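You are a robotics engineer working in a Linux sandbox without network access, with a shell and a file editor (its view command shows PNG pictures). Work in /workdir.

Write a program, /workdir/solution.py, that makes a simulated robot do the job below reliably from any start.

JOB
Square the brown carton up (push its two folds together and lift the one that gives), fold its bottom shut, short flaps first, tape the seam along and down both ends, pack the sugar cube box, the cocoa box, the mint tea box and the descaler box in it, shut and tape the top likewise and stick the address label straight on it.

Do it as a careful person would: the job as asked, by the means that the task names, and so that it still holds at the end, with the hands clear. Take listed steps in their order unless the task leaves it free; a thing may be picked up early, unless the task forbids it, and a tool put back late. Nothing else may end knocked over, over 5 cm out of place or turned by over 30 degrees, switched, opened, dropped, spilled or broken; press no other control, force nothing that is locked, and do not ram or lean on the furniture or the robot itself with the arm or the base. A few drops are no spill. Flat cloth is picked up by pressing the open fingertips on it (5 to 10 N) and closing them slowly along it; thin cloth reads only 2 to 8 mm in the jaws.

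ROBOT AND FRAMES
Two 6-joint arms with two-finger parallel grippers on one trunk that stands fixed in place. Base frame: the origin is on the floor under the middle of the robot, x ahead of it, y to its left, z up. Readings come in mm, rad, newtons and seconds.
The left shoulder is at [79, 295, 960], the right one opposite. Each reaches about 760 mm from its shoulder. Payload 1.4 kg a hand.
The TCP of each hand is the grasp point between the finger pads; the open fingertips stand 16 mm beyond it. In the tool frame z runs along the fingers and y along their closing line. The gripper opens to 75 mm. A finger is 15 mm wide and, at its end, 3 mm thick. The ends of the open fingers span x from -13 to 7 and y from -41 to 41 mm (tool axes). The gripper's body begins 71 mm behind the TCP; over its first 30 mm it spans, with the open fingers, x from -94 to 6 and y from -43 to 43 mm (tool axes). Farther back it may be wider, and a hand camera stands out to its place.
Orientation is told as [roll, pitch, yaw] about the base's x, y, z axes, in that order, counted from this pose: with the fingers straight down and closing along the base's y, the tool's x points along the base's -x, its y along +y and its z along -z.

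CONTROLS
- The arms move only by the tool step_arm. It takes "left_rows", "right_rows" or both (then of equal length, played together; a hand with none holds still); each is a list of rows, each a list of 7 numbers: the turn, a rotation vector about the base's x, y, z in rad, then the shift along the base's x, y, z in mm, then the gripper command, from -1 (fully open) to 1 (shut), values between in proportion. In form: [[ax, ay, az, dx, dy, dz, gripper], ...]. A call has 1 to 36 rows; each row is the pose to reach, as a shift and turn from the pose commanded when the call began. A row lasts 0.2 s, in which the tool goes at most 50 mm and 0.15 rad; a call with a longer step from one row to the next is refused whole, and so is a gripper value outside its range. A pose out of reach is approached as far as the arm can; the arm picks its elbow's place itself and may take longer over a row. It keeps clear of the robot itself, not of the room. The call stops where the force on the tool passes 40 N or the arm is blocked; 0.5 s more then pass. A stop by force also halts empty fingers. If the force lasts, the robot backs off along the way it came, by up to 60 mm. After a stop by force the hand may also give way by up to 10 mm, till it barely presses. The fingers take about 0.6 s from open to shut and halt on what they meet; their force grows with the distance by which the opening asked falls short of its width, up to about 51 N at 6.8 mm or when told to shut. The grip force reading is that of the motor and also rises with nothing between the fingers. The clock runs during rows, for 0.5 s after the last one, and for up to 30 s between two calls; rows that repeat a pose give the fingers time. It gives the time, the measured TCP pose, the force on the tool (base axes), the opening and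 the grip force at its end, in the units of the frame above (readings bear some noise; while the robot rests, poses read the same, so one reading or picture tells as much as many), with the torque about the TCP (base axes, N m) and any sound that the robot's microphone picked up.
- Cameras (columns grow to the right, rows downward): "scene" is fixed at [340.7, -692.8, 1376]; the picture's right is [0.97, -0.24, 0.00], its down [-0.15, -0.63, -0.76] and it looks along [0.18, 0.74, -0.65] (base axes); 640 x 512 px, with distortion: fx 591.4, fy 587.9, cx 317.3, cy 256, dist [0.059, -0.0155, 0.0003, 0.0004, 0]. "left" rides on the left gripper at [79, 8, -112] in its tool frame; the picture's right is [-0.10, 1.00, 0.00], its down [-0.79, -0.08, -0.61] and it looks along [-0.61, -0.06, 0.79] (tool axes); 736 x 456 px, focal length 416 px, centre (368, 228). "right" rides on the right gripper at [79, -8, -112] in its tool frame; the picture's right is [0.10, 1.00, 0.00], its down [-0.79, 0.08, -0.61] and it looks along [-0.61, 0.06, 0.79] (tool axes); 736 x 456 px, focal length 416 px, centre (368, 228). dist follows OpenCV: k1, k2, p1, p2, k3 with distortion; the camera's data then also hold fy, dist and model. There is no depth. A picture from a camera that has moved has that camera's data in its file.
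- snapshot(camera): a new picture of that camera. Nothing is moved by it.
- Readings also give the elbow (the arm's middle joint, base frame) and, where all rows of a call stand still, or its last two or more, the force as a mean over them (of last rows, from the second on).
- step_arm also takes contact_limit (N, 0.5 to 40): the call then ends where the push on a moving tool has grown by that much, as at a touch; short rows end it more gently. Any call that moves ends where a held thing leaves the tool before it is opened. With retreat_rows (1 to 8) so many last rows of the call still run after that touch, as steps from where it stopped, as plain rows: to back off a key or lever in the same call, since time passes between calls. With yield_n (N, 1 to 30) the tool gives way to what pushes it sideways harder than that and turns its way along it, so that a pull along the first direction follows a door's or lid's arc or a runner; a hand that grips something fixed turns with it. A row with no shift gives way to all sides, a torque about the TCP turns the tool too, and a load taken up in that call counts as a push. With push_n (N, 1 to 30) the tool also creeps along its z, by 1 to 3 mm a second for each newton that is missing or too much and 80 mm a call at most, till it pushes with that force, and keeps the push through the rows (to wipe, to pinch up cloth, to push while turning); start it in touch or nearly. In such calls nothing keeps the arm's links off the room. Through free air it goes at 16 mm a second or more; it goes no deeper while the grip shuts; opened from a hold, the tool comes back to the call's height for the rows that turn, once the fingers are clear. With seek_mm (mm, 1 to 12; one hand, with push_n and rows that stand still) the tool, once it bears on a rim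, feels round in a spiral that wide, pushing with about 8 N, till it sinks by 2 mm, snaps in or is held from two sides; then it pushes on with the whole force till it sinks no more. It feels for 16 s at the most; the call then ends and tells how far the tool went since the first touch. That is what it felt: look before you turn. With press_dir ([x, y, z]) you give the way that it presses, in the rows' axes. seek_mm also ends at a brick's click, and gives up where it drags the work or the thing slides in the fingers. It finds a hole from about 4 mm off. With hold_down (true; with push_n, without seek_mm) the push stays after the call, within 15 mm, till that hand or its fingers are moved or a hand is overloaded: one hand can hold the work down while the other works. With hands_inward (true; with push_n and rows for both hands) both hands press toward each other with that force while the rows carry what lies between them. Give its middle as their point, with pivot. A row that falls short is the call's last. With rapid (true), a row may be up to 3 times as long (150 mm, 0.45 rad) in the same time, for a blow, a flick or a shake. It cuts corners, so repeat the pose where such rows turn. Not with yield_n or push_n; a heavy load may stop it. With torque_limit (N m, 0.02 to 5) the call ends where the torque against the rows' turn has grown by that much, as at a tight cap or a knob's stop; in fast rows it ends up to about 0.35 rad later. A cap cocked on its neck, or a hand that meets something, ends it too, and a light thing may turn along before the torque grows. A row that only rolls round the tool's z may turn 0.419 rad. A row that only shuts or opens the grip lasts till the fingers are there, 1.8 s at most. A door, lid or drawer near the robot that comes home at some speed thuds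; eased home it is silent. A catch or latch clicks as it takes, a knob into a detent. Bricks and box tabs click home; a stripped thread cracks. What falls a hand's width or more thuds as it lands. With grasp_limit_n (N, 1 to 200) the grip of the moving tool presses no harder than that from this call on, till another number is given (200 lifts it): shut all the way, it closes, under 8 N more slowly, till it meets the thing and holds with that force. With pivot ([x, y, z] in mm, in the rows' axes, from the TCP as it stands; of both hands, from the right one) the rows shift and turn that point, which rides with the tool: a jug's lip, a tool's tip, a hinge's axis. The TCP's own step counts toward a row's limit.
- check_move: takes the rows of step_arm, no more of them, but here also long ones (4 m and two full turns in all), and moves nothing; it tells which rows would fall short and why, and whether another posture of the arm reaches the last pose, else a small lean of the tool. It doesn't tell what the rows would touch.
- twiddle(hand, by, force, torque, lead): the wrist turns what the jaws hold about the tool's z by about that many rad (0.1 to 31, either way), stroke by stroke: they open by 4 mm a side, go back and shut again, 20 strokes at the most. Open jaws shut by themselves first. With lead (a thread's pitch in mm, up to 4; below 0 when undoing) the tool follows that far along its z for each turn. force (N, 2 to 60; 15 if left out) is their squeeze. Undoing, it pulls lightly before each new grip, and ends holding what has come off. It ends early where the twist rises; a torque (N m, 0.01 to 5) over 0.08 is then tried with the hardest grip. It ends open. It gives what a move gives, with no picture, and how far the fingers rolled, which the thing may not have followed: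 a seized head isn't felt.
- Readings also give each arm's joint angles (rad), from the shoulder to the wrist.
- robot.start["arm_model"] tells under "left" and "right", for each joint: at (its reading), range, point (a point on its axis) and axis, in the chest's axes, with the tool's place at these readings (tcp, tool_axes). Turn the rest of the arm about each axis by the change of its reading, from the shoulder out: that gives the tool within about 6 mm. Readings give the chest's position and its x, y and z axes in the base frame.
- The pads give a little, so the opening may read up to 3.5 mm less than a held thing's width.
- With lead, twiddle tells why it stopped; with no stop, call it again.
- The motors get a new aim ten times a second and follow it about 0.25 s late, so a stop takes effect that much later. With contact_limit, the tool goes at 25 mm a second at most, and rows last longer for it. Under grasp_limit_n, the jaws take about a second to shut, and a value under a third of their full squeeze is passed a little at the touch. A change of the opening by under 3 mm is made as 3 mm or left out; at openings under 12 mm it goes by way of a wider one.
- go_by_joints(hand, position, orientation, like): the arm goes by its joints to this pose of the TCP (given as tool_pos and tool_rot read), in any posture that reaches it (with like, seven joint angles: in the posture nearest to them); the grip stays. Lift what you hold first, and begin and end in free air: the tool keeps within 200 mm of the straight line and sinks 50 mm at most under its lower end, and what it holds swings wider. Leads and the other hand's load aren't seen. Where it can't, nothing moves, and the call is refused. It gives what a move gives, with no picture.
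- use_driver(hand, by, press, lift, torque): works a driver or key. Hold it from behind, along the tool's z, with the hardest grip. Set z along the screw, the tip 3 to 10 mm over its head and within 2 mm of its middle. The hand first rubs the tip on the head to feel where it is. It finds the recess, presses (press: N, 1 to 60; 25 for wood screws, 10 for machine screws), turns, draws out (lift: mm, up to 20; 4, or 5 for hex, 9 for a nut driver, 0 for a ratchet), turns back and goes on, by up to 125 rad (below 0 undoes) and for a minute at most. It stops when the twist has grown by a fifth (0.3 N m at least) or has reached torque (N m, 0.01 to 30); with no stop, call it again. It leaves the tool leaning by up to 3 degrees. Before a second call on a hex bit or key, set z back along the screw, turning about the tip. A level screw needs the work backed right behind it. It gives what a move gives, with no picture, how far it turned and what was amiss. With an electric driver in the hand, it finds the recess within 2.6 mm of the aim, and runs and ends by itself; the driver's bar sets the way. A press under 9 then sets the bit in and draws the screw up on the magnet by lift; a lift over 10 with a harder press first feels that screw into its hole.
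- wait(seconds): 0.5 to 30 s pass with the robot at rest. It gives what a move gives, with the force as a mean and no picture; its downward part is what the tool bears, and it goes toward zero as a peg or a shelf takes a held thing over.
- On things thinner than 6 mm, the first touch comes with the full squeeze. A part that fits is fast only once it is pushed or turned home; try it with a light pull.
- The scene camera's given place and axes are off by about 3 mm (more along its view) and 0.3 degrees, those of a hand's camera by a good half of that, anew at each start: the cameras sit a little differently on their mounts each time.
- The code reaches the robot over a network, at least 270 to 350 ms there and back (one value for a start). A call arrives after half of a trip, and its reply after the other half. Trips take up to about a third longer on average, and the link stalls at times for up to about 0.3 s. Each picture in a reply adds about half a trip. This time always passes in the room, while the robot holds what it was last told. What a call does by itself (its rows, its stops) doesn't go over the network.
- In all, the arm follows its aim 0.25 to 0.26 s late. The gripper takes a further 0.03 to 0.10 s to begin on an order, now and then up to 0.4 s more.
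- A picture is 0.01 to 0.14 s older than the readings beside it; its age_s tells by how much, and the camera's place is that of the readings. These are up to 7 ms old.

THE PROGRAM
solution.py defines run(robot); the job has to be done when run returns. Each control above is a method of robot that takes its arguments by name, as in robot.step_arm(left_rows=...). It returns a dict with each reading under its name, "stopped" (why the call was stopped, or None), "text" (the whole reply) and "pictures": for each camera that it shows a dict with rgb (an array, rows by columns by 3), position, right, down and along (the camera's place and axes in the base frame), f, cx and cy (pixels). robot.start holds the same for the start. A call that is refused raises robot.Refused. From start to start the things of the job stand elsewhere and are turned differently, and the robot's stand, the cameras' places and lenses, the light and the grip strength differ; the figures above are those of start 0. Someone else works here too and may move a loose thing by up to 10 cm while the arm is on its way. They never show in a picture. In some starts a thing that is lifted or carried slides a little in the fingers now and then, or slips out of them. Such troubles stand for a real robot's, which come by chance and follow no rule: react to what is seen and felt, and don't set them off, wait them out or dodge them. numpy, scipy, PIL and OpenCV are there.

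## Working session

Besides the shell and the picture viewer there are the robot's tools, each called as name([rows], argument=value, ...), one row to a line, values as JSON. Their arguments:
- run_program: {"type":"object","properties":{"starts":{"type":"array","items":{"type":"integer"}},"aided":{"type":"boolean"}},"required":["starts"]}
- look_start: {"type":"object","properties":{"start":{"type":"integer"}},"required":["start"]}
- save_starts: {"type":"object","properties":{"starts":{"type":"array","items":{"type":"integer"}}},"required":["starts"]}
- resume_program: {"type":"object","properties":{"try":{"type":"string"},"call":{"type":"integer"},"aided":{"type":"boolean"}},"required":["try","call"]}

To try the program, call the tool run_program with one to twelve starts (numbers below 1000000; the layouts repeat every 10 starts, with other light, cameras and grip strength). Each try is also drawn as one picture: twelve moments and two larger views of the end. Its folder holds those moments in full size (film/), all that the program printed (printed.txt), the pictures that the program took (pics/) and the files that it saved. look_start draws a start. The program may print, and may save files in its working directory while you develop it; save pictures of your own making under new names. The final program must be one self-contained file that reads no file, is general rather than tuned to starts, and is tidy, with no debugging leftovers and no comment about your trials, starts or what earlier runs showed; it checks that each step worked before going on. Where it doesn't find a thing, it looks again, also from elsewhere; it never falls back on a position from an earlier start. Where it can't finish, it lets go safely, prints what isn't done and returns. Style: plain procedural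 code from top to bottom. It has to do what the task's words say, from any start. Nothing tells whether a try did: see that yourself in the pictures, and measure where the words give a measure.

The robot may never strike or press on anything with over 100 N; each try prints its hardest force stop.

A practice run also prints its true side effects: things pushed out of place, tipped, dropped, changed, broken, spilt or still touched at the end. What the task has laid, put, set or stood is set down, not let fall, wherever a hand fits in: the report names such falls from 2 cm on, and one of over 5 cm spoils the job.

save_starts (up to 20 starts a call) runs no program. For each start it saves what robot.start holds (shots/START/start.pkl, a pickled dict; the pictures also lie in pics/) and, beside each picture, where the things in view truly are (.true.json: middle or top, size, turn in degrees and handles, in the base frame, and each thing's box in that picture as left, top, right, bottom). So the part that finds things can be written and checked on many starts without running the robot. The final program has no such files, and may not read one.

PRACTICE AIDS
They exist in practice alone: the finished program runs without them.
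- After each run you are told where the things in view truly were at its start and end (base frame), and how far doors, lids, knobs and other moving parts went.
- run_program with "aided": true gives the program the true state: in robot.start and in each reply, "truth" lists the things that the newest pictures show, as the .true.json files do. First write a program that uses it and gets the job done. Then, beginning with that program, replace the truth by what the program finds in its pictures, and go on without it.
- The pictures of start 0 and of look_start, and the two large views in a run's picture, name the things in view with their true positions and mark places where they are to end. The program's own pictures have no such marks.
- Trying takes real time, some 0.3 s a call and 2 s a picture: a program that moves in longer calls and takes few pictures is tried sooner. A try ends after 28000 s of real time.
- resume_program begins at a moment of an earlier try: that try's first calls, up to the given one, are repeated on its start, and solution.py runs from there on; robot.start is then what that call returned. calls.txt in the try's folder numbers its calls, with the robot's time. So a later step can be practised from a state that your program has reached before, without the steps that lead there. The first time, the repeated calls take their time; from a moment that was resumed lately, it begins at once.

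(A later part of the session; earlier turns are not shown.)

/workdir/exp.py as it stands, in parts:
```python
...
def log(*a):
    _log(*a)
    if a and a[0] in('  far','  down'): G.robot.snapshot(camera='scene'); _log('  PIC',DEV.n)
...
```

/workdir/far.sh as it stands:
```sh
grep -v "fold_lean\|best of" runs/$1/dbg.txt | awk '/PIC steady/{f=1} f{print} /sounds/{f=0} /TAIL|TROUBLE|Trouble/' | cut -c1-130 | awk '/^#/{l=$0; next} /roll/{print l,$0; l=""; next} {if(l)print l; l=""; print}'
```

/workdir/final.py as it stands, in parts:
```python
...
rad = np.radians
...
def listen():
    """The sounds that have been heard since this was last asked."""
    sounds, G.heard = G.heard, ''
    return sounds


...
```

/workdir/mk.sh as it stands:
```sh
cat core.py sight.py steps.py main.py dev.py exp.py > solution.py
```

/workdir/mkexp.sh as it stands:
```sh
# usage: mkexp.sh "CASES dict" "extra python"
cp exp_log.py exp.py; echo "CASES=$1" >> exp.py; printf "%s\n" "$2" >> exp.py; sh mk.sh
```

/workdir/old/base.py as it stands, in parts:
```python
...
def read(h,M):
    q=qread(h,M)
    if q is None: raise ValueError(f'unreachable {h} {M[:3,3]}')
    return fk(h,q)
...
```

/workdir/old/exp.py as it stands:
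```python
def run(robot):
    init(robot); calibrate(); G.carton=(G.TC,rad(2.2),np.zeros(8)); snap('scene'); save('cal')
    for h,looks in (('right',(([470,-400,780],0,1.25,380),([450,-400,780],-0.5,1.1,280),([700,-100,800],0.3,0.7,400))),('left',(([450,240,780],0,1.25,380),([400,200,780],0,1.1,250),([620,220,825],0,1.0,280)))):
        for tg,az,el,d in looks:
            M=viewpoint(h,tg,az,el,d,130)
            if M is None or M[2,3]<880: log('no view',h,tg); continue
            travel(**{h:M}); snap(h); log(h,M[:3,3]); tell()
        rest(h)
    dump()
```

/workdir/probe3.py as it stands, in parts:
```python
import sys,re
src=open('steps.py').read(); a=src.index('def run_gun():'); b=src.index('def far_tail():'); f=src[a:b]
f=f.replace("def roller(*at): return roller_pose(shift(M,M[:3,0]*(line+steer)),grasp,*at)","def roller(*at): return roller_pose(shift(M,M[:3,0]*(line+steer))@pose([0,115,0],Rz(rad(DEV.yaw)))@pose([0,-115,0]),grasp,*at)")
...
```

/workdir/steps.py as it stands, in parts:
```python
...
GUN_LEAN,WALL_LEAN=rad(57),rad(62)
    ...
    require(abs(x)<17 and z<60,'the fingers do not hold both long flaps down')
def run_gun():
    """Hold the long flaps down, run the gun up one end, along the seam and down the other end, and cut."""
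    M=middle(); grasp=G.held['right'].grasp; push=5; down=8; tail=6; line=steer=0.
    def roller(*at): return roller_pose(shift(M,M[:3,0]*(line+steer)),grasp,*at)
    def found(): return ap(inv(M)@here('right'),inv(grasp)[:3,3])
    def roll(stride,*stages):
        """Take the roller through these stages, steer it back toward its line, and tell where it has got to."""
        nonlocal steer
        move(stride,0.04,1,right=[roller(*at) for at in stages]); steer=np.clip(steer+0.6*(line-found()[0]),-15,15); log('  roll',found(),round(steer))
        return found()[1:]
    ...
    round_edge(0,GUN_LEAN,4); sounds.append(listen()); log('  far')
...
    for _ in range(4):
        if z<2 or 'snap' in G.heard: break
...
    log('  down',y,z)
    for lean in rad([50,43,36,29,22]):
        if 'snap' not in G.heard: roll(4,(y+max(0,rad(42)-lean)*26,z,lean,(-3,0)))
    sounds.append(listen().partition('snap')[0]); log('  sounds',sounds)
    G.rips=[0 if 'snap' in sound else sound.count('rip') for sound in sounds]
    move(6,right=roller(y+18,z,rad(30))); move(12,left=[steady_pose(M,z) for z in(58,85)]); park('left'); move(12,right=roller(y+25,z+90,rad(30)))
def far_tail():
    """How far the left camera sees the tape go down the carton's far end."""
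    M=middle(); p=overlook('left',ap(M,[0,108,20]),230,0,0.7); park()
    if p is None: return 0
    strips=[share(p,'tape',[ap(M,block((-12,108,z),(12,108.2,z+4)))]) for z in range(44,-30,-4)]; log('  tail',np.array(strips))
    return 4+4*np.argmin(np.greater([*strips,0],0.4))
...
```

View /workdir/tmp/m.png

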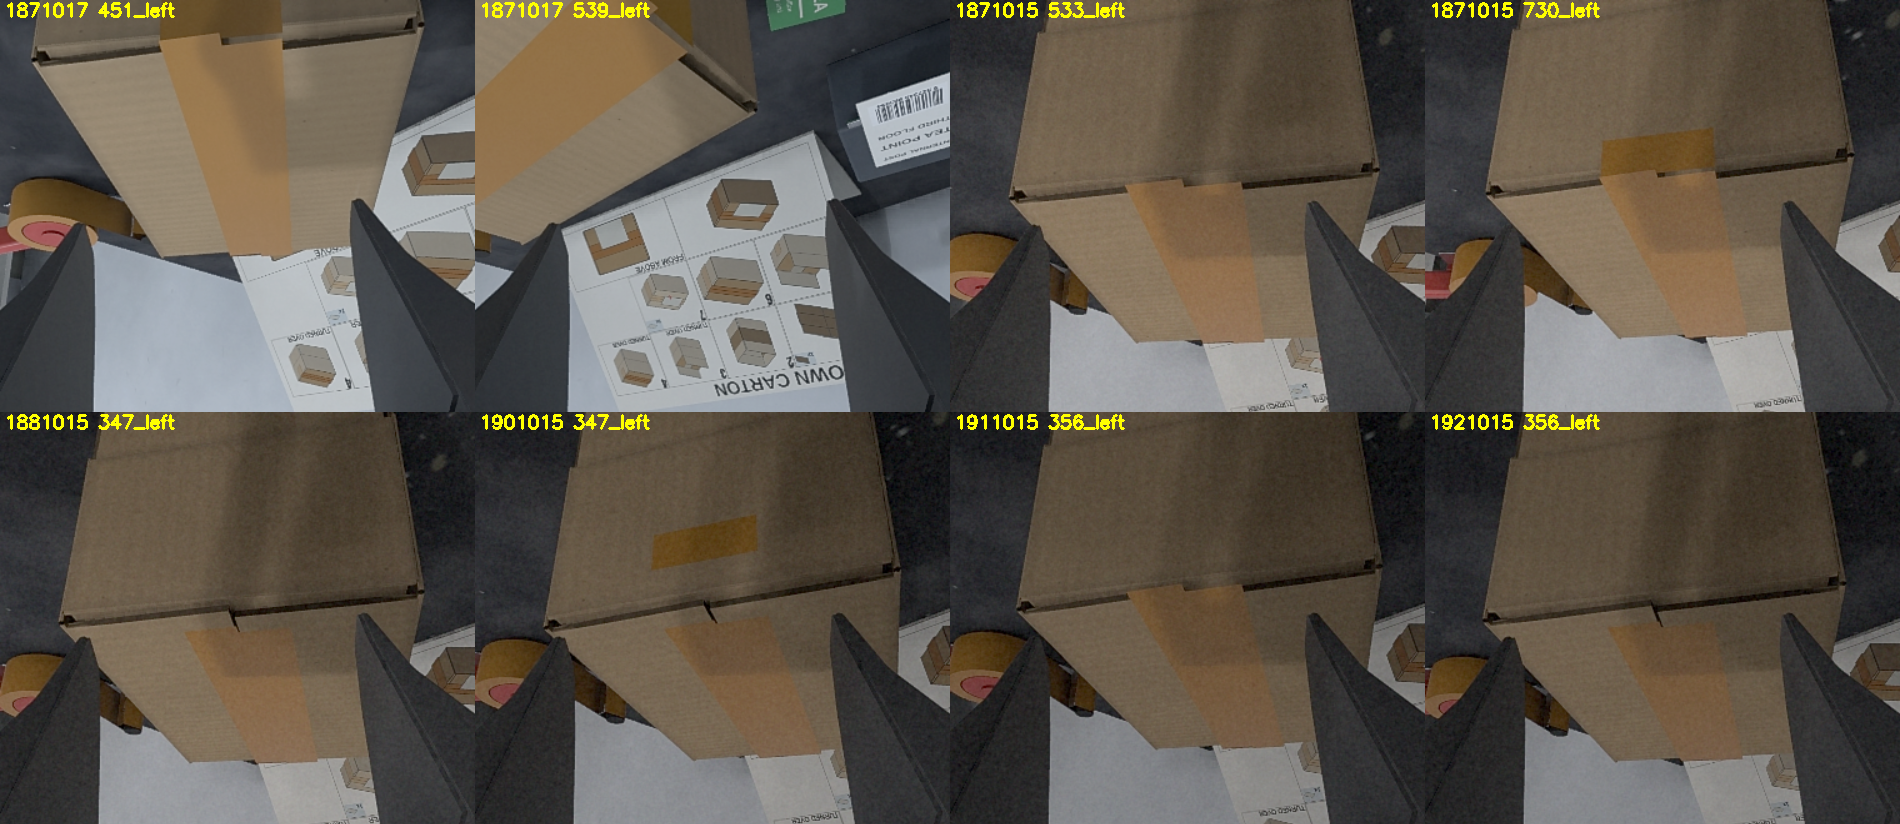

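```bash
cd /workdir; cat > probe4.py <<'E'
import sys,re
src=open('steps.py').read(); a=src.index('def run_gun():'); b=src.index('def far_tail():'); f=src[a:b]
j=f.index("    sounds.append(listen().partition")
f=f[:j]+f"""    roll(5,(135,z,rad(30)),(135,25,WALL_LEAN),(124,25,WALL_LEAN))
    for force in(2.5,3.5,4.3,5,5.7):
        log('  probe',force); roll(4,(119,25,WALL_LEAN,(-force,0))); roll(4,(119,2,WALL_LEAN,(-force,0))); roll(4,(124,2,WALL_LEAN),(124,25,WALL_LEAN))
"""+f[j:]
print('RETRY=0\n'+f)
E
sh mkexp.sh "{'187_start1015/st_8':9}" "$(python3 probe4.py)"; cat > tmp/fr.py <<'E'
import re,glob,sys,numpy as np
num=lambda s: np.array([float(x) for x in s.split()])
for d in sorted(sum((glob.glob(f'runs/{p}*') for p in sys.argv[1:]),[])):
    L=open(d+'/dbg.txt').read().split('\n'); on=False
    for l in L:
        if l.startswith('== '): st=l.split()[1]
        if l.startswith('  touch'): on=True; out=[]; t=l.split('[')[1][:-1].split()
        if on and l.startswith('#'): s=l.count('rip')
        m=re.match(r'\s+roll \[([^\]]*)\]',l)
        if m and on: r=num(m[1]); out.append('%.0f,%.0f%s'%(r[0],r[1],'*'*s))
        if l.startswith('  far') and on: out.append('|')
        if l.startswith('  sounds'): on=False; far=eval(l[9:])[2].count('rip'); print(d[5:],st,far,t[2],len(out),' '.join(out[:out.index('|')]))
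E
python3 tmp/fr.py 187 | cut -c1-260
```

```text
187_start1012 9 2 5.4 23 -1,-113** 1,-115 -0,-115 -1,-114 1,-111 -1,-72* -4,-61* 1,-40* 1,-11* -4,24* -2,53** -2,80** -1,89 6,97 4,105 -5,122*
187_start1012 21 2 5.5 23 -2,-114** 1,-116 0,-115 2,-108* -0,-86 -3,-71* -1,-42* -1,-14* -2,19** -2,51** -2,78** -1,86 7,92 3,98 2,104 0,118*
187_start1015 9 0 2.9 27 -3,-108** 1,-108 -0,-109 -1,-109 1,-108 1,-77 -4,-61* 1,-44* 1,-14* -4,20** -4,51** -3,80* -2,89* 6,96 6,103 0,110 1,118 -4,123*
187_start1015 9 1 7. 28 -2,-110** 1,-110 1,-110 -1,-94 -0,-78 -2,-74* 2,-47* 0,-18* -6,20** -4,51** -3,79* -1,89* 6,97 4,104 3,115 -8,125*
187_start1015 9 0 3.6 29 -4,-110** 1,-111 1,-111 0,-111 -0,-106 1,-100* 0,-88 -3,-73* 1,-47* 0,-18* -4,20** -4,50** -4,77* -2,85* 6,91 4,95 3,100 1,105 0,114 -7,126
187_start1015 9 0 4.4 26 -4,-110** 1,-111 0,-110 0,-106 0,-102 -0,-88* -3,-71* 1,-46* -0,-17* -4,21** -4,51** -4,79** -1,87 5,95 5,101 4,110 -7,124
187_start1015 9 1 6.8 25 -3,-110** -0,-111 -1,-104 2,-81* -3,-69 1,-43* -0,-16* -6,20** -5,49** -3,78** -2,87 4,91 4,97 3,102 2,108 -2,122
187_start1017 9 1 2. 34 -3,-111** 1,-112 1,-112 0,-112 1,-111 0,-108 -1,-108* -2,-107 -0,-105 -1,-107 -0,-105 -0,-104 1,-76 -3,-63* 1,-39* 1,-10* -4,22** -2,49** -4,76* -1,84* 8,86 5,92 1,97 0,101 -0,104 -1,106 -1,122
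187_start132 9 3 7.6 23 -4,-112* 0,-113 1,-112 -1,-78* -4,-62* 1,-39* 1,-12* -4,24** -1,50** -2,78* 0,89* 2,96 3,103 1,109 1,122
187_start132 21 3 7.5 21 -2,-114** 1,-115 -0,-106* 0,-87 -4,-70* 0,-41* -0,-14* -2,22** -3,52** -1,81** 0,89 5,95 2,100 1,106 -0,110* -8,128
187_start133 9 2 5.7 22 -1,-115** 0,-116 -1,-113 1,-79* -5,-63* -2,-42* 1,-11* -3,24* -1,51** -3,80** 3,87 6,92 5,100 4,116
187_start133 21 3 5.8 28 -2,-115** 1,-115 -0,-108* -1,-108 -1,-106 -2,-108 -0,-105 -0,-106 1,-103 1,-102 1,-96 1,-93 -3,-71* -1,-43* -0,-15* -4,20** -2,46** -3,78** 0,85 6,91 5,96 2,103 -1,118*
187_start135 9 3 1.6 32 -4,-114** -1,-115 -0,-115 0,-115 0,-115 0,-115 0,-115 1,-115 -1,-94* -1,-68* 3,-46** 0,-20* -4,16** -4,48** -3,77** -1,84 5,88 4,92 2,95 0,98 1,103 -0,108 -5,121*
187_start135 21 3 5.4 22 -2,-112** 1,-114 -0,-108 -1,-105 -1,-106 2,-85 -1,-76* 1,-50* -0,-19* -3,17** -4,50** -4,78** -1,87 3,92 2,96 2,101 1,113
187_start136 9 3 5.9 26 -2,-115** -2,-117 -1,-117 1,-116 2,-110 -0,-93 -1,-77* 2,-50* 0,-19* -6,17** -4,48** -2,81** -1,89 4,95 4,101 4,109 -2,120
187_start136 21 2 5.3 22 -2,-115** -2,-117 -2,-117 2,-116 2,-114 4,-80* -5,-69* 0,-49** 1,-20* -3,18** -1,51** -2,79** -0,88 3,94 4,100 3,107 -2,122
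187_start137 9 3 3.8 25 -2,-112** -0,-112 0,-113 0,-113 1,-108 -1,-84* -5,-66* 0,-40* 0,-10* -3,25** -1,52** -2,79** 1,87 4,91 3,94 2,99 3,105 -3,117
187_start137 21 3 4.7 20 -1,-111** 5,-105 -3,-104 -1,-87* -6,-65* -2,-36* -1,-8* -2,25** -3,51* -2,78** -0,86 5,92 4,98 3,104 -2,117*
187_start139 9 3 4.9 26 -4,-116** 1,-117 1,-117 -0,-118 -0,-117 -0,-115 4,-78* -1,-69* 2,-51* 1,-23* -4,15** -2,49** -2,80** -2,89 1,94 4,101 2,109 -1,123
187_start139 21 3 7.4 26 -2,-116** -2,-117 -1,-118 -1,-118 1,-117 1,-104* 2,-82 2,-80* 2,-51* -1,-23* -4,18** -5,50** -5,81** -3,89 2,94 3,100 2,106 1,119
187_start147 9 2 -0.4 29 -2,-110* 2,-112 1,-111* 0,-112 0,-111 0,-111 0,-110 -1,-104 0,-89* -3,-69* -0,-42* 2,-13* -3,22** -3,49** -4,79* 0,85* 8,91 3,97 1,102 0,107* -0,122
187_start147 21 2 4.5 19 -2,-109** 1,-110 1,-108 -0,-72* -7,-58* -0,-36* -1,-6* -2,26* -3,51** -2,79** 1,89 7,97 6,105 -2,121
```

resume_program(try="187_start1015", call=205)

```text
start 1015: the program ran to its end; ended at 878 s after 119 calls; force stops 0; side effects: none; picture: runs/193_start1015/film.png
truly, at the start (base frame, mm): brown carton middle [508.0, -119.0, 752.0], turned -74.0 degrees; sugar cube box middle [424.0, 153.0, 768.0], turned 20.0 degrees; brown carton inside top [465.0, -131.0, 828.0], turned -74.0 degrees; cocoa box middle [412.0, 259.0, 770.0], turned -13.0 degrees; mint tea box middle [537.0, 156.0, 770.0], turned -15.0 degrees; descaler box middle [534.0, 264.0, 765.0], turned -2.0 degrees; address label middle [668.0, 182.0, 825.0], turned -69.0 degrees; brown carton left bottom flap middle [418.0, -113.0, 758.0], turned to 0.0 degrees (shut 90.0, open 0.0); brown carton front bottom flap middle [423.0, -143.0, 752.0], turned to 0.0 degrees (shut 90.0, open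 0.0); brown carton left wall middle [500.0, -90.0, 758.0], turned to 2.0 degrees (shut 90.0, open 0.0); brown carton back bottom flap middle [464.0, -287.0, 761.0], turned to 0.0 degrees (shut 90.0, open 0.0); brown carton right bottom flap middle [477.0, -315.0, 754.0], turned to -0.0 degrees (shut 90.0, open 0.0); brown carton back wall middle [550.0, -263.0, 761.0], turned to 178.0 degrees (shut 90.0, open 0.0); brown carton left top flap middle [582.0, -66.0, 758.0], turned to 0.0 degrees (shut 90.0, open 0.0); brown carton front top flap middle [594.0, -94.0, 752.0], turned to 0.0 degrees (shut 90.0, open 0.0); brown carton right wall middle [558.0, -292.0, 754.0], turned to 2.0 degrees (shut 90.0, open 0.0)
truly, at the end (base frame, mm): brown carton middle [456.0, -156.0, 876.0], turned -30.0 degrees; brown carton inside top [495.0, -89.0, 921.0], turned -30.0 degrees; cocoa box middle [412.0, 259.0, 770.0], turned -13.0 degrees; descaler box middle [534.0, 264.0, 765.0], turned -2.0 degrees; address label middle [668.0, 182.0, 825.0], turned -69.0 degrees; teal t-shirt middle [488.0, 492.0, 799.0], its own corners (two of the hem, then the upper outer ends) [[495.0, 400.0, 758.0], [470.0, 503.0, 757.0], [611.0, 412.0, 767.0], [428.0, 425.0, 756.0]], the middle of its top edge [519.0, 601.0, 759.0], 12% lying open; kit crate middle [510.0, 501.0, 792.0], turned 0.0 degrees; red tape gun middle [511.0, -507.0, 779.0], turned 42.0 degrees; brown carton front bottom flap middle [476.0, -123.0, 927.0], turned to 90.1 degrees (shut 90.0, open 0.0)
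truly, parts that move: brown carton left bottom flap turns from 90 (shut) to 0 (open) degrees: 0 at the start, 0 to 94.8 on the way, 94.5 at the end; brown carton front bottom flap turns from 90 (shut) to 0 (open) degrees: 0 at the start, 0 to 90.4 on the way, 90.1 at the end; brown carton left wall turns from 90 (shut) to 0 (open) degrees: 2 at the start, 2 to 87.6 on the way, 87.6 at the end; brown carton back bottom flap turns from 90 (shut) to 0 (open) degrees: 0 at the start, 0 to 90.6 on the way, 90.5 at the end; brown carton right bottom flap turns from 90 (shut) to 0 (open) degrees: -0 at the start, -0 to 99.9 on the way, 99.8 at the end; brown carton back wall turns from 90 (shut) to 0 (open) degrees: 178 at the start, 92.4 to 178 on the way, 92.4 at the end; brown carton left top flap turns from 90 (shut) to 0 (open) degrees: 0 at the start, 0 to 1.2 on the way, 1 at the end; brown carton front top flap turns from 90 (shut) to 0 (open) degrees: 0 at the start, 0 to 1 on the way, 0.5 at the end
```

```bash
cd /workdir; sh far.sh 193_start1015 | sed 's/t=.*e=/e=/; s/w=21.8;//'; grep "SEE carton" runs/193_start1015/dbg.txt | tail -2
```

```text
  PIC steady 275
#277 e=[ 5.  -0.6 36.8] F=[-0.8 -1.9 -0.8]     roll [ 5.4 95.4 57.4] 6
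#278 e=[ 4.6  0.4 35.8] F=[ 2.6  3.2 -2.6]     roll [  3.9 102.3  57.2] 3
#279 e=[ 3.6  1.1 34. ] F=[ 3.   3.2 -2.9]     roll [  1.7 110.2  56.3] 2
#280 e=[-0.2  2.1 28.5] F=[-0.6  0.8 -1.2]  ['heard: rip']   roll [  0.1 124.9  47.4] 2
  far
  PIC 281
#282 e=[-2.6  2.3  7.2] F=[ 1.1 -0.5 -0.2]     roll [  6.2 126.8  39.6] -1
#283 e=[-17.4  16.3  10.6] F=[-4.2  2.2 -1.6]     roll [ -3.4 113.9  22.6] 1
#284 e=[-18.2  15.9  12.1] F=[-4.6  2.4 -0.7]     roll [ -2.3 114.1  14.2] 2
#285 e=[-18.3  16.8   9.7] F=[-4.2  2.6 -0.2]     roll [ -1.1 114.3   2.3] 3
#286 e=[-18.7  16.3   9.7] F=[-4.5  3.3 -2.1]     roll [ -0.4 113.9   0.5] 3
  down 113.86316208611248 0.5086139761480695
  PIC 287
#288 e=[-14.7  11.5   2.2] F=[-3.3  2.7 -6.8]     roll [  3.2 115.    2.3] 1
#289 e=[-15.6  12.2   3.5] F=[-2.6  3.5 -7.6]     roll [  2.9 115.6   5. ] -1
#290 e=[-16.4  12.8   1.8] F=[-3.5  2.6 -6.9]  ['heard: snap']   roll [  2.4 118.    5.4] -2
#291 e=[-0.9 -0.1  7.1] F=[ 0.   4.  -5.9]     roll [ -1.4 124.9  31.5] -1
  probe 2.5
#292 e=[-9.   6.   6.6] F=[-2.8  3.6 -3.5]     roll [ -6.  114.7  31.9] 2
#293 e=[-9.8  7.2  7.5] F=[-1.9  1.6 -1.5]     roll [ -0.5 115.3  10.3] 3
#294 e=[-2.4 -0.5  2.9] F=[-0.4  0.3 -7.3]     roll [  2.9 125.   28.3] 1
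  probe 3.5
#295 e=[-12.4  10.2   4. ] F=[-2.1  6.1 -6.1]     roll [ -4.1 113.7  29.7] 3
#296 e=[-12.8  10.1   9.3] F=[-3.   2.  -1.2]     roll [  0.3 113.9  11.3] 3
#297 e=[-0.3 -0.3  2.4] F=[ 0.9  0.1 -7.7]     roll [  3.8 123.8  27.5] 1
  probe 4.3
#298 e=[-15.8  13.4   5.8] F=[-3.9  2.3 -3.7]     roll [ -3.5 113.4  31.5] 3
#299 e=[-15.6  14.2   9.3] F=[-3.6  2.5 -0.5]     roll [  0.7 113.7  11.3] 2
#300 e=[-1.2 -0.5  2.8] F=[-0.6  0.1 -8.4]     roll [  2.6 124.5  27.8] 1
  probe 5
#301 e=[-18.2  15.3   6.8] F=[-3.8  5.8 -4.4]     roll [ -5.  113.2  31.7] 4
#302 e=[-18.4  16.3   9.1] F=[-3.8  3.1  0.1]     roll [  0.5 113.2  10.9] 4
#303 e=[-0.7 -0.2  2.7] F=[ 0.7 -0.5 -6.9]     roll [  4.3 123.8  28.2] 1
  probe 5.7
#304 e=[-16.8  15.8   5.9] F=[-1.7  5.1 -7.3]     roll [ -6.2 108.2  31.3] 5
#305 e=[-17.5  16.2   9.6] F=[-4.9  2.6 -0.7]     roll [ -1.4 108.   12.3] 6
#306 e=[-0.7 -0.9  2.3] F=[ 0.6  1.3 -6.6]     roll [  5.2 123.5  27.8] 2
  sounds [' rip rip rip', ' rip rip rip rip, rip rip, rip rip rip rip', ' ']
  TAIL 4
    if not condition: raise Trouble(complaint)
<run_path>.Trouble: the tape does not go down the far end
  SEE carton [492. -85. 877.] 146 sk 87 [90 90 90 90  0  0  0  0]
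  SEE carton [498. -93. 877.] 150 sk 87 [90 90 90 90  0  0  0  0]
```

```bash
cd /workdir; grep -n "def play" -A60 core.py | head -120
```

```text
168:def play(paths,openings={},**options):
169-    """Send the hands through these poses, one a row, with these openings."""
170-    rows={h:[] for h in paths}; sent=dict(G.sent); count=len(next(iter(paths.values())))
171-    widths={h:np.broadcast_to(openings.get(h,G.opening[h]),count) for h in paths}
172-    for i in range(count):
173-        new={h:command(h,path[i]) for h,path in paths.items()}; n=max(steps(sent[h],new[h],48,0.145) for h in paths)
174-        for h in paths:
175-            rows[h]+=[(blend(sent[h],new[h],(j+1)/n),widths[h][i]) for j in range(n)]; G.aim[h]=paths[h][i]
176-        sent.update(new)
177-    for i in range(0,len(next(iter(rows.values()))),36):
178-        call={}
179-        for h in paths:
180-            A=G.sent[h]; part=rows[h][i:i+36]; G.sent[h],G.opening[h]=part[-1]
181-            call[h+'_rows']=[np.r_[rotvec(M[:3,:3]@A[:3,:3].T),M[:3,3]-A[:3,3],1-w/37.5].round(5).tolist() for M,w in part]
182-        G.last=G.robot.step_arm(**call,**options); G.heard+=G.last['text'].partition('heard:')[2].partition('\n')[0]
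183-        if G.last['stopped'] or 'out of reach' in G.last['text']:
184-            for h in paths: forget_aim(h); G.adrift.add(h)
185-            raise Trouble(f"a move was cut short ({G.last['stopped'] or 'out of reach'})")
186-def listen():
187-    """The sounds that have been heard since this was last asked."""
188-    sounds,G.heard=G.heard,''; return sounds
189-def anchor(h):
190-    """Make the arm's aim known again after a move that was cut short."""
191-    M=forward(h,G.q[h]); turn=Rotation.from_matrix(M[:3,:3]@DOWN).as_euler('xyz'); G.adrift.discard(h)
192-    try: G.last=G.robot.go_by_joints(hand=h,position=M[:3,3].tolist(),orientation=turn.tolist())
193-    except G.robot.Refused: return
194-    G.sent[h]=M; G.lag[h]=np.zeros(6); G.trim[h]=np.zeros(6)
195-def move(stride,turn=None,hold=0,openings={},**goals):
196-    """Go straight through a pose or a list of poses for each hand, by at most stride and turn a row."""
197-    goals={h:[G.aim[h]]+(way if isinstance(way,list) else [way]) for h,way in goals.items()}
198-    paths={h:[] for h in goals}; turn=turn or min(0.13,stride*0.005)
199-    for k in range(1,len(next(iter(goals.values())))):
200-        n=max(steps(way[k-1],way[k],stride,turn) for way in goals.values())
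201-        for h,way in goals.items(): paths[h]+=[blend(way[k-1],way[k],(i+1)/n) for i in range(n)]
202-    play({h:path+path[-1:]*hold for h,path in paths.items()},openings)
203-def miss(h,point=TIP):
204-    """From where a point of the tool should be to where it is."""
205-    return ap(here(h),point)-ap(G.aim[h],point)
206-def settle(*hands,within=1.5,point=TIP):
207-    """In free air, take out what the hands are off their aims."""
208-    for _ in range(3):
209-        off=[h for h in hands if norm(miss(h,point))>within or apart(here(h),G.aim[h])[1]>within*0.012]
210-        if not off: return
211-        for h in off:
212-            error=G.q[h]-joints(h); lag=np.where(abs(error)>0.003,np.sign(error)*FRICTION,G.lag[h]); onward=lag*G.lag[h]>0
213-            G.trim[h]=np.clip(G.trim[h]+np.where(onward,error,error/2),-0.06,0.06); G.lag[h]=np.where(onward,G.lag[h],lag*0.6)
214-        play({h:[G.aim[h]]*2 for h in off})
215-def grip(h,opening,**options):
216-    try: play({h:[G.aim[h]]*5},{h:opening},**options)
217-    except Trouble: anchor(h); play({h:[G.aim[h]]*5},{h:opening},**options)
218-def wait(seconds): G.last=G.robot.wait(seconds=seconds)
219-
220-#### Keeping clear
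221-FINGER=np.array([(7,0,16),(-13,0,16),(7,3.5,16),(-13,3.5,16),(7,0,-71),(7,23,-62),(7,23,-71),(7,6,-8),(-62,0,-48),(-62,0,-71),(-62,23,-62),(-62,23,-71)],float)
222-HAND_BALLS=np.array([(-3,0,0,12),(-22,0,-42,36),(-44,0,-85,62),(-44,0,-150,38),(-44,0,-205,42),(80,0,-114,28),(30,0,-158,14)],float)
223-def hand_parts(w):
224-    """Convex pieces of a hand that is open by w: fingers, their slides, body, motor, camera, bracket and wrist."""
225-    parts=[FINGER*[1,s,1]+[0,s*w/2,0] for s in(1,-1)]
226-    for s in(1,-1): parts+=[block((-96,s*w/2,-72),(-36,s*(w/2+24),-50)),block((-36,s*(w/2+23),-80),(8,s*(w/2-39),-62))]
227-    parts+=[block((-94,-43,-101),(6,43,-71)),block((-76,-32,-240),(-12,32,-100)),block((62,-24,-132),(98,24,-96))]
228-    return parts+[slab(np.array([-12,-6,-198]),(82,0,65),(0,12,0),(0,0,16)),block((-84,-45,-290),(-4,45,-200))]
```

```bash
cd /workdir; sed -n 380,560p steps.py
```

```text
def fold_long(side):
    """Roll a long flap down over the short ones; it springs back to about halfway."""
    flaps=upper_flaps(G.carton); flap=flaps[(side+1)//2]
    if G.carton.flaps[flap]>rad(30): return
    place_for_taping(); M=middle(); start=G.carton.flaps[flap]
    expect(folded(flap,rad(43))); springy=side>0 and G.carton.flaps[flaps[2:]].min()<rad(88)
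    travel({'left':40},left=roll_pose(M,side,start,50))
    if springy: travel({'right':75},right=keep_pose(M,90))
    confirm_carton()
    if springy: move(10,right=keep_pose(M,70)); settle('right'); move(6,hold=1,right=[keep_pose(M,48),keep_pose(M,36,2)])
    move(12,left=roll_pose(M,side,start,36)); settle('left'); move(10,left=roll_pose(M,side,start)); settle('left'); pinch_card('left')
    move(8,0.07,2,left=[roll_pose(M,side,a,0,3) for a in np.linspace(start+0.05,rad(78),9)]); wait(3)
    move(8,0.06,1,left=[roll_pose(M,side,rad(a),0,force) for a,force in((66,1.5),(56,0.7),(47,0))])
    grip('left',16); move(10,left=[roll_pose(M,side,rad(47),42),shift(roll_pose(M,side,rad(47),60),EZ*15)])
    if springy: move(12,right=[keep_pose(M,55),shift(keep_pose(M,140),-M[:3,0]*25)])
    review(*G.outcomes); require(G.carton.flaps[flap]>rad(25),'a long flap has not stayed down')

#### Taping
# The hand's pose in the gun's frame: for taping, and turned about for carrying it.
TAPE_GRASP=pose([-190,32.5,-7],DOWN@Rz(PI))
def carry_grasp(tilt=35): return pose([-190-tilt*0.186,32.5,-7],Ry(-rad(tilt))@DOWN)
def rolled(grasp,roll):
    """A grasp turned about the handle, to reach farther out. The gun turns with it as the fingers shut."""
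    return pose([0,32.5,0],Rx(roll))@pose([0,-32.5,0])@grasp@pose([0,0,-16*abs(roll)])
def take_gun(grasp,roll=0.):
    inspect('tape gun','right',[-165,45,0],330)
    P=G.things['tape gun']@rolled(grasp,roll); travel({'right':50},right=shift(P,EZ*70))
    settle('right',within=6); move(15,right=shift(P,EZ*12)); settle('right'); move(5,right=P); settle('right'); grip('right',0,grasp_limit_n=200)
    require(17<width('right')<27,'the fingers did not get the handle')
    hold('right','tape gun',grasp,GUN_BALLS); G.weight['right']=(4.5,ap(inv(grasp),[-125,50,0])); move(8,right=shift(P,EZ*40))
def gun_fitness(place,grasps,points): return fitness('right',50,(shift(place@grasp,EZ*z) for grasp in grasps for z in(0,70)),points)
def carry_gun(place):
    """Take the gun to a place by a grasp that is within reach at both ends, or else halfway there."""
    points=np.r_[surroundings('tape gun'),cloud(panels(G.carton))]; source=G.things['tape gun']
    ways=list(product((0,0.15,-0.15,0.3,-0.3,0.45,-0.45),[carry_grasp(tilt) for tilt in(35,20,50,5)]+[TAPE_GRASP]))
    def ratings(way):
        roll,grasp=way
        for A,held in((source,rolled(grasp,roll)),(place,grasp)): yield from(2*rating for rating in gun_fitness(A,[held],points))
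    if min(ratings(best(ways,ratings)))<-5: place=blend(source,place,0.5)
    roll,grasp=best(ways,ratings); log('  carry',roll,grasp[:3,2]); take_gun(grasp,roll); lay('right',place)
def turn_gun():
    """Lay the gun so that it can be taken for taping."""
    home=G.homes['tape gun']; points=surroundings('tape gun'); others=np.r_[points,cloud(panels(G.carton))]
    if min(gun_fitness(G.things['tape gun'],[TAPE_GRASP],points))>0.5: return
    options=sorted(product(range(0,-101,-20),[-25],rad(range(20,81,6))),key=lambda x: 60*x[2]-x[0])
    def ratings(place):
        yield from gun_fitness(place,(TAPE_GRASP,carry_grasp()),points); yield from spaced(ap(place,GUN_SOLIDS),others,50)
    carry_gun(best((slid(home,*x,HUB) for x in options),ratings))
def return_gun():
    home=G.homes['tape gun']
    if alike(G.things['tape gun'],home,15,0.1): return
    carry_gun(home); park(); find('tape gun')
    require(alike(G.things['tape gun'],home,25,0.17),'the tape gun is not back in its place')
def gun_pose(M,y,z,lean):
    """The gun with its roller at (y, z) over the carton's seam and its handle leaning toward the left end."""
    x=-EZ*np.cos(lean)-EY*np.sin(lean); up=EZ*np.sin(lean)-EY*np.cos(lean)
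    return M@pose([0,y,z],np.c_[x,up,np.cross(x,up)])
def roller_pose(M,grasp,y,z,lean,force=(0,0)): return press('right',gun_pose(M,y,z,lean)@grasp,M[:3,:3]@np.r_[0,force],inv(grasp)[:3,3])
def straddle_pose(M,y,z,force=0.): return press('left',tip(ap(M,[0,y,z]),M[:3,:3]@facing(-PI/2,0.55),NAIL),-EZ*force)
def aside_pose(M): return toward('left',tip(ap(M,[100,30,100]),facing(-PI/2,1.1)),M[:3,0]*40)
def steady_pose(M,z,force=0.): return press('left',tip(ap(M,[55,-8,z]),facing(-1.6,1.28)),-EZ*force)
def steady(M):
    """Bear down on the carton: harder while it is empty, and less hard where the arm counts that as being blocked."""
    for force in np.array([1,0.8,0.6])*(12 if on_flaps() else 8):
        try: move(8,hold=1,left=[steady_pose(M,58),steady_pose(M,58,force)]); return
        except Trouble: continue
def gun_gap(P,guns):
    """Least distance from the left arm, with its hand at P, to the gun in any of these poses."""
    if room('left',P)<0: return -99.
    return min(balls_gap(links('left',angles('left',P)),np.c_[ap(gun,GUN_BALLS[:,:3]),GUN_BALLS[:,3]]) for gun in guns)
# How far the gun leans at the far edge, and on the far end, where its blade must stay off the wall.
GUN_LEAN,WALL_LEAN=rad(57),rad(62)
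WALL_PUSH=5
def place_for_taping():
    """Bring the carton to where the long flaps can be rolled down and the seam taped."""
    points=surroundings(); others=surroundings('tape gun')
    def ratings(M):
        yield reachable('right',roller_pose(M,TAPE_GRASP,121,1,WALL_LEAN,(-5,0)))*3
        yield reachable('left',steady_pose(M,58,12)); yield (gun_gap(steady_pose(M,58),[gun_pose(M,y,58,GUN_LEAN) for y in(92,123)])-12-4*G.tries)/24
        if on_flaps(): yield shove_reach('right',M,[(1.2,0.7),(1.2,0.9),(1.2,1.15)])
        guns=[gun_pose(M,*at) for at in((-150,16,0),(-119,6,0),(-100,64,0),(92,64,GUN_LEAN),(121,1,GUN_LEAN),(139,1,rad(30)))]
        yield from fitness('right',22,[P@TAPE_GRASP for P in guns]+[keep_pose(M,90)],others)
        yield from fitness('left',40,[steady_pose(M,52),aside_pose(M),straddle_pose(M,45,118),straddle_pose(M,45,52,13)],points)
        yield from fitness('left',40,(roll_pose(M,side,a,back) for side in(1,-1) for a,back in((0,50),(0,0),(rad(78),0),(rad(47),60))),points)
        yield from spaced(panels(placed(M)),points); yield from spaced([part for P in guns for part in ap(P,GUN_SOLIDS)],others,12)
    station(places(505,-100,middle()[2,3],[145,140,135,150,130]),ratings)
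def sight_gun():
    """The grasp by which the right hand truly holds the gun, from where the left camera sees the tape over its roller."""
    grasp=G.held['right'].grasp; p=snap('left'); p['open']=arm_shadow(p,'left',joints('left'))==0; p=without(p,panels(G.carton))
    across=np.arange(-60,61); pixels=project(p,ap(here('right')@inv(grasp),[[(x,-10,z) for z in across] for x in range(-60,1,4)]))
    profile=(lookup(p['open'],pixels)*(lookup(coloured(p,'tape'),pixels)-0.5)).mean(0); score=np.convolve(profile,np.ones(49),'same')
    aside=across[score.argmax()]; log('  gun aside',aside,'score %.1f'%score.max())
    require(score.max()>5 and abs(aside-4)<22,'the tape gun has slid in the fingers'); return shift(grasp,-EZ*aside)
def straddle(M):
    """Hold both long flaps down with the left hand, one under each finger."""
    settle('left'); move(10,left=straddle_pose(M,45,100)); settle('left')
    for z,force,opening in((88,1,72),(78,4,64),(68,7,54),(60,9,45),(54,11,38),(52,13,34)): move(8,openings={'left':opening},left=straddle_pose(M,45,z,force))
    see_carton(G.outcomes[0],retreat=False); x,_,z=ap(inv(middle())@here('left'),NAIL); log('  straddle',x,z)
    require(abs(x)<17 and z<60,'the fingers do not hold both long flaps down')
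def run_gun():
    """Hold the long flaps down, run the gun up one end, along the seam and down the other end, and cut."""
    M=middle(); grasp=G.held['right'].grasp; push=5; down=8; tail=6; line=steer=0.
    def roller(*at): return roller_pose(shift(M,M[:3,0]*(line+steer)),grasp,*at)
    def found(): return ap(inv(M)@here('right'),inv(grasp)[:3,3])
    def roll(stride,*stages):
        """Take the roller through these stages, steer it back toward its line, and tell where it has got to."""
        nonlocal steer
        move(stride,0.04,1,right=[roller(*at) for at in stages]); steer=np.clip(steer+0.6*(line-found()[0]),-15,15); log('  roll',found(),round(steer))
        return found()[1:]
    def round_edge(start,lean,depth):
        """Feel the roller on round an edge until it is this deep under the face that it leaves, whose angle from upright is start."""
        def normal(a): return np.array([np.sin(a),np.cos(a)])
        place=first=found()[1:]; lead=6
        for _ in range(18):
            sunk=(first-place)@normal(start)
            if sunk>depth: return place
            a=start+np.arccos(np.clip(1-(sunk-1)/17,0,1)); onward=normal(a+PI/2)
            force=0.5*onward-3.5*normal(min(a+0.3*(sunk>3),start+PI/2)); before=place; place=roll(8,(*(place+lead*onward),lean,force))
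            lead=lead+4 if(place-before)@onward<2.5 else 6
        raise Trouble('the roller does not go round an edge')
    expect(folded(upper_flaps(G.carton),SHUT),G.carton)
    travel({'left':75},right=toward('right',roller(-140,60,0),EZ*45),left=straddle_pose(M,45,118)); grasp=sight_gun()
    move(15,right=[roller(-150,z,0) for z in(60,tail+10)]); confirm_carton(); straddle(M); M=middle(); listen()
    # The tape rips off its roll as long as it is being laid, and snaps where it parts.
    for line,force in((0,push),(0,6.5),(11,6),(-11,6)):
        steer=0.; move(10,right=roller(-128,tail,0)); settle('right',point=inv(grasp)[:3,3])
        roll(4,(-119,tail,0),*[(-119,tail,0,(force,0))]*2); log('  touch',found())
        if 'rip' in listen(): break
    else: raise Trouble('the tape does not catch on the carton')
    roll(4,(-119,42,0,(push,0))); top=round_edge(-PI/2,0,20)[1]; sounds=[listen()]
    for y in(-70,-40,-10): roll(5,(y,top,0,(0,-down)))
    # The tape now holds the flaps. The left hand makes way, and steadies the carton from behind the gun.
    move(10,left=[straddle_pose(M,45,50,4),straddle_pose(M,45,52),straddle_pose(M,60,85)]); travel({'left':0},left=aside_pose(M))
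    for part in np.linspace(0,1,13)[1:].reshape(3,4): roll(5,*[(95*t-10,top,GUN_LEAN*t,(0,-down)) for t in part])
    roll(5,(92,top,GUN_LEAN,(0,-push))); move(12,left=[steady_pose(M,z) for z in(90,64)]); settle('left'); steady(M)
    round_edge(0,GUN_LEAN,4); sounds.append(listen()); log('  far')
    roll(5,(122,35,WALL_LEAN)); aim=14; y,z=roll(4,(119,31,WALL_LEAN,(-WALL_PUSH,0)),(119,aim,WALL_LEAN,(-WALL_PUSH,0)))
    for _ in range(4):
        if z<2 or 'snap' in G.heard: break
        aim-=min(z,10); y,z=roll(4,(119,aim,WALL_LEAN,(-WALL_PUSH,0)))
    log('  down',y,z)
    for lean in rad([50,43,36,29,22]):
        if 'snap' not in G.heard: roll(4,(y+max(0,rad(42)-lean)*26,z,lean,(-3,0)))
    sounds.append(listen().partition('snap')[0]); log('  sounds',sounds)
    G.rips=[0 if 'snap' in sound else sound.count('rip') for sound in sounds]
    move(6,right=roller(y+18,z,rad(30))); move(12,left=[steady_pose(M,z) for z in(58,85)]); park('left'); move(12,right=roller(y+25,z+90,rad(30)))
def far_tail():
    """How far the left camera sees the tape go down the carton's far end."""
    M=middle(); p=overlook('left',ap(M,[0,108,20]),230,0,0.7); park()
    if p is None: return 0
    strips=[share(p,'tape',[ap(M,block((-12,108,z),(12,108.2,z+4)))]) for z in range(44,-30,-4)]; log('  tail',np.array(strips))
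    return 4+4*np.argmin(np.greater([*strips,0],0.4))
def tape():
    """Tape the seam at the upper end of the carton, and see that the tape lies on it."""
    if not any(G.rips):
        turn_gun(); place_for_taping(); take_gun(TAPE_GRASP); run_gun(); lay('right',G.held['right'].source)
    review(folded(upper_flaps(G.carton),SHUT)); scene=snap('scene'); (near,along,far),G.rips=G.rips,[0,0,0]
    seam=[share(scene,'tape',[ap(middle(),block((-12,y,52),(12,y+15,52.2)))]) for y in range(-97,90,15)]; log('  seam',np.array(seam))
    require(near and along>5,'the tape did not run off in one piece'); require(min(seam)>0.3,'the tape does not cover the seam')
    require(far>1 or far and far_tail()>30,'the tape does not go down the far end')

#### Packing
# For each box: its place in the carton, and the tilt of the hand that brings it.
SLOTS={'sugar cube box':(-31,48,0.06),'cocoa box':(31,48,0.06),'mint tea box':(31,-48,0.41),'descaler box':(-31,-48,0.41)}
def box_grasp(name):
    _,y,tilt=SLOTS[name]; return pose([6*np.sign(y),0,G.sizes[name][2]/2-3],facing(0,tilt))
def stow_pose(M,name,x,y,z,lean=0.):
    """The hand with a box whose lowest edge is at height z over (x, y) of the carton, leaning away from the long wall."""
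    size=G.sizes[name]; pitch=max(0,np.interp(z,[-15,15,70],[0,0.2,0.4])-SLOTS[name][2])
    return M@pose([x,y,z+size[2]/2+size[1]/2*abs(np.sin(lean))],Rz(-PI/2)@Rx(lean)@Ry(-pitch))@box_grasp(name)
def stow_way(name):
    x,y,_=SLOTS[name]; lean=0.24*np.sign(x)
    return [(0,110,108),(0,0.6*y,70),(0.9*x,y,15,lean),(x,y,-12,lean),(x,y,-48,lean)]
def pack_places(c):
    """Places for the standing carton c, rated by whether all slots are within reach and its splayed flaps leave the boxes free."""
    points=surroundings(); c=folded(upper_flaps(c)[2:],[-0.6*SPLAY[h] for h in SIDE],c)
    picks=[shift(G.things[name]@box_grasp(name),EZ*z) for name in BOXES if name in G.things for z in(0,50)]
    def ratings(M):
        yield from fitness('left',60,(stow_pose(M,name,*at) for name in BOXES for at in stow_way(name)[::2]),points)
        walls=panels(placed(M,c)); yield from spaced(walls,points); walls=cloud(walls,20)
        for P in picks: yield hand_gaps(P,75,walls).min()/12
```

```bash
cd /workdir; cat probe4.py; cat mkexp.sh; cat exp_log.py; cat far.sh; grep -n "def press" -B2 -A14 core.py; grep -n "def attempt" -A32 main.py
```

```text
import sys,re
src=open('steps.py').read(); a=src.index('def run_gun():'); b=src.index('def far_tail():'); f=src[a:b]
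j=f.index("    sounds.append(listen().partition")
f=f[:j]+f"""    roll(5,(135,z,rad(30)),(135,25,WALL_LEAN),(124,25,WALL_LEAN))
    for force in(2.5,3.5,4.3,5,5.7):
        log('  probe',force); roll(4,(119,25,WALL_LEAN,(-force,0))); roll(4,(119,2,WALL_LEAN,(-force,0))); roll(4,(124,2,WALL_LEAN),(124,25,WALL_LEAN))
"""+f[j:]
print('RETRY=0\n'+f)
# usage: mkexp.sh "CASES dict" "extra python"
cp exp_log.py exp.py; echo "CASES=$1" >> exp.py; printf "%s\n" "$2" >> exp.py; sh mk.sh
import glob
CASES={'110_start4*/st_1':2}; LAST=99; RETRY=1
def run(robot):
    DEV.keep=1; first=0; last=LAST
    try:
        if robot.start['clock']>5:
            found={p[14:-4]:v for k,v in CASES.items() for p in glob.glob('/workdir/runs/'+k+'.pkl')}
            def unlike(k):
                r=pickle.load(open('/workdir/runs/'+k+'.pkl','rb'))[1]['last']
                return abs(r['clock']-robot.start['clock'])/3+sum(norm(np.subtract(r[h+'_tool_pos'],robot.start[h+'_tool_pos'])) for h in SIDE)
            case=min(found,key=unlike); load(robot,case); log('CASE',case,unlike(case)); first=int(case.split('_')[-1])+1; last=found[case]; hook(case)
        else: begin(Spy(robot))
        for i,(name,step,*args) in list(enumerate(JOB))[first:last+1]:
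            DEV.stage=i; log('==',i,name,'%.0fs'%time.process_time(),time.strftime('%H:%M:%S'))
            if not RETRY: step(*args)
            elif not attempt(name,step,args): attempt('free the hands',free_hands,()); break
            save(str(i))
        log('== END',time.strftime('%H:%M:%S'))
    except Exception: log(traceback.format_exc(limit=-4))
    dump()
def hook(case): pass
_log=log
def log(*a):
    _log(*a)
    if a and a[0] in('  far','  down'): G.robot.snapshot(camera='scene'); _log('  PIC',DEV.n)
_steady=steady
def steady(M):
    G.robot.snapshot(camera='scene'); _log('  PIC steady',DEV.n); _steady(M)
def tape_logged():
    try: tape()
    finally:
        if not any(G.held.values()) and not any(G.rips): _log('  TAIL',far_tail())
JOB=[(name,tape_logged if step is tape else step,*a) for name,step,*a in JOB]
grep -v "fold_lean\|best of" runs/$1/dbg.txt | awk '/PIC steady/{f=1} f{print} /sounds/{f=0} /TAIL|TROUBLE|Trouble/' | cut -c1-130 | awk '/^#/{l=$0; next} /roll/{print l,$0; l=""; next} {if(l)print l; l=""; print}'
136-    offsets=jacobian(h,angles(h,M),point).T@force/STIFFNESS
137-    return offsets,(abs(offsets)/GREATEST_FLEX).max()
138:def press(h,M,force,point=TIP):
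139-    """The aim that makes the soft arm push with this force, or as hard as it may, while its tool is held at M."""
140-    q=angles(h,M)
141-    if q is None or not np.any(force): return M
142-    offsets,strain=flex(h,M,force,point); return posed(h,q+offsets/max(1,strain))
143-def facing(heading,tilt,roll=0.):
144-    """Tool axes with the fingers tilted from straight down toward a heading."""
145-    return Rz(heading)@Ry(-tilt)@Rz(roll)@DOWN
146-def tip(place,R,point=TIP):
147-    """Tool pose that puts a point of the tool at a place."""
148-    return pose(place-R@point,R)
149-def touch(place,normal,R):
150-    """Tool pose whose shut fingertips just reach a surface."""
151-    m=abs(R.T@normal); return tip(place+normal*(m[0]*10+m[1]*3.3),R)
152-def reading(h): return pose(G.last[h+'_tool_pos'],Rotation.from_euler('xyz',G.last[h+'_tool_rot']).as_matrix()@DOWN)
51:def attempt(name,step,arguments):
52-    """Try a step a few times, whatever it is that goes wrong. Tells whether it worked."""
53-    for G.tries in range(5):
54-        try:
55-            if G.tries: recover()
56-            step(*arguments); expect(); return True
57-        except Exception as trouble: print(f'Could not {name}: {trouble}.'); log('TROUBLE',trouble,[(fr.name,fr.lineno) for fr in traceback.extract_tb(trouble.__traceback__)][1:-1])
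58-    return False
59-def run(robot):
60-    begin(robot)
61-    for done,(name,step,*arguments) in enumerate(JOB):
62-        if attempt(name,step,arguments): continue
63-        attempt('free the hands',free_hands,()); print('Not done:',', '.join(name for name,*_ in JOB[done:])); return
64-    print('The carton is packed, taped and labelled.')
```

```bash
cd /workdir; for r in 190 191 193; do echo == $r; sh far.sh $r | cut -c1-110 | head -48; done
```

```text
== 190
== 191
== 193grep: runs/190/dbg.txt: No such file or directory
grep: runs/191/dbg.txt: No such file or directory
grep: runs/193/dbg.txt: No such file or directory
```

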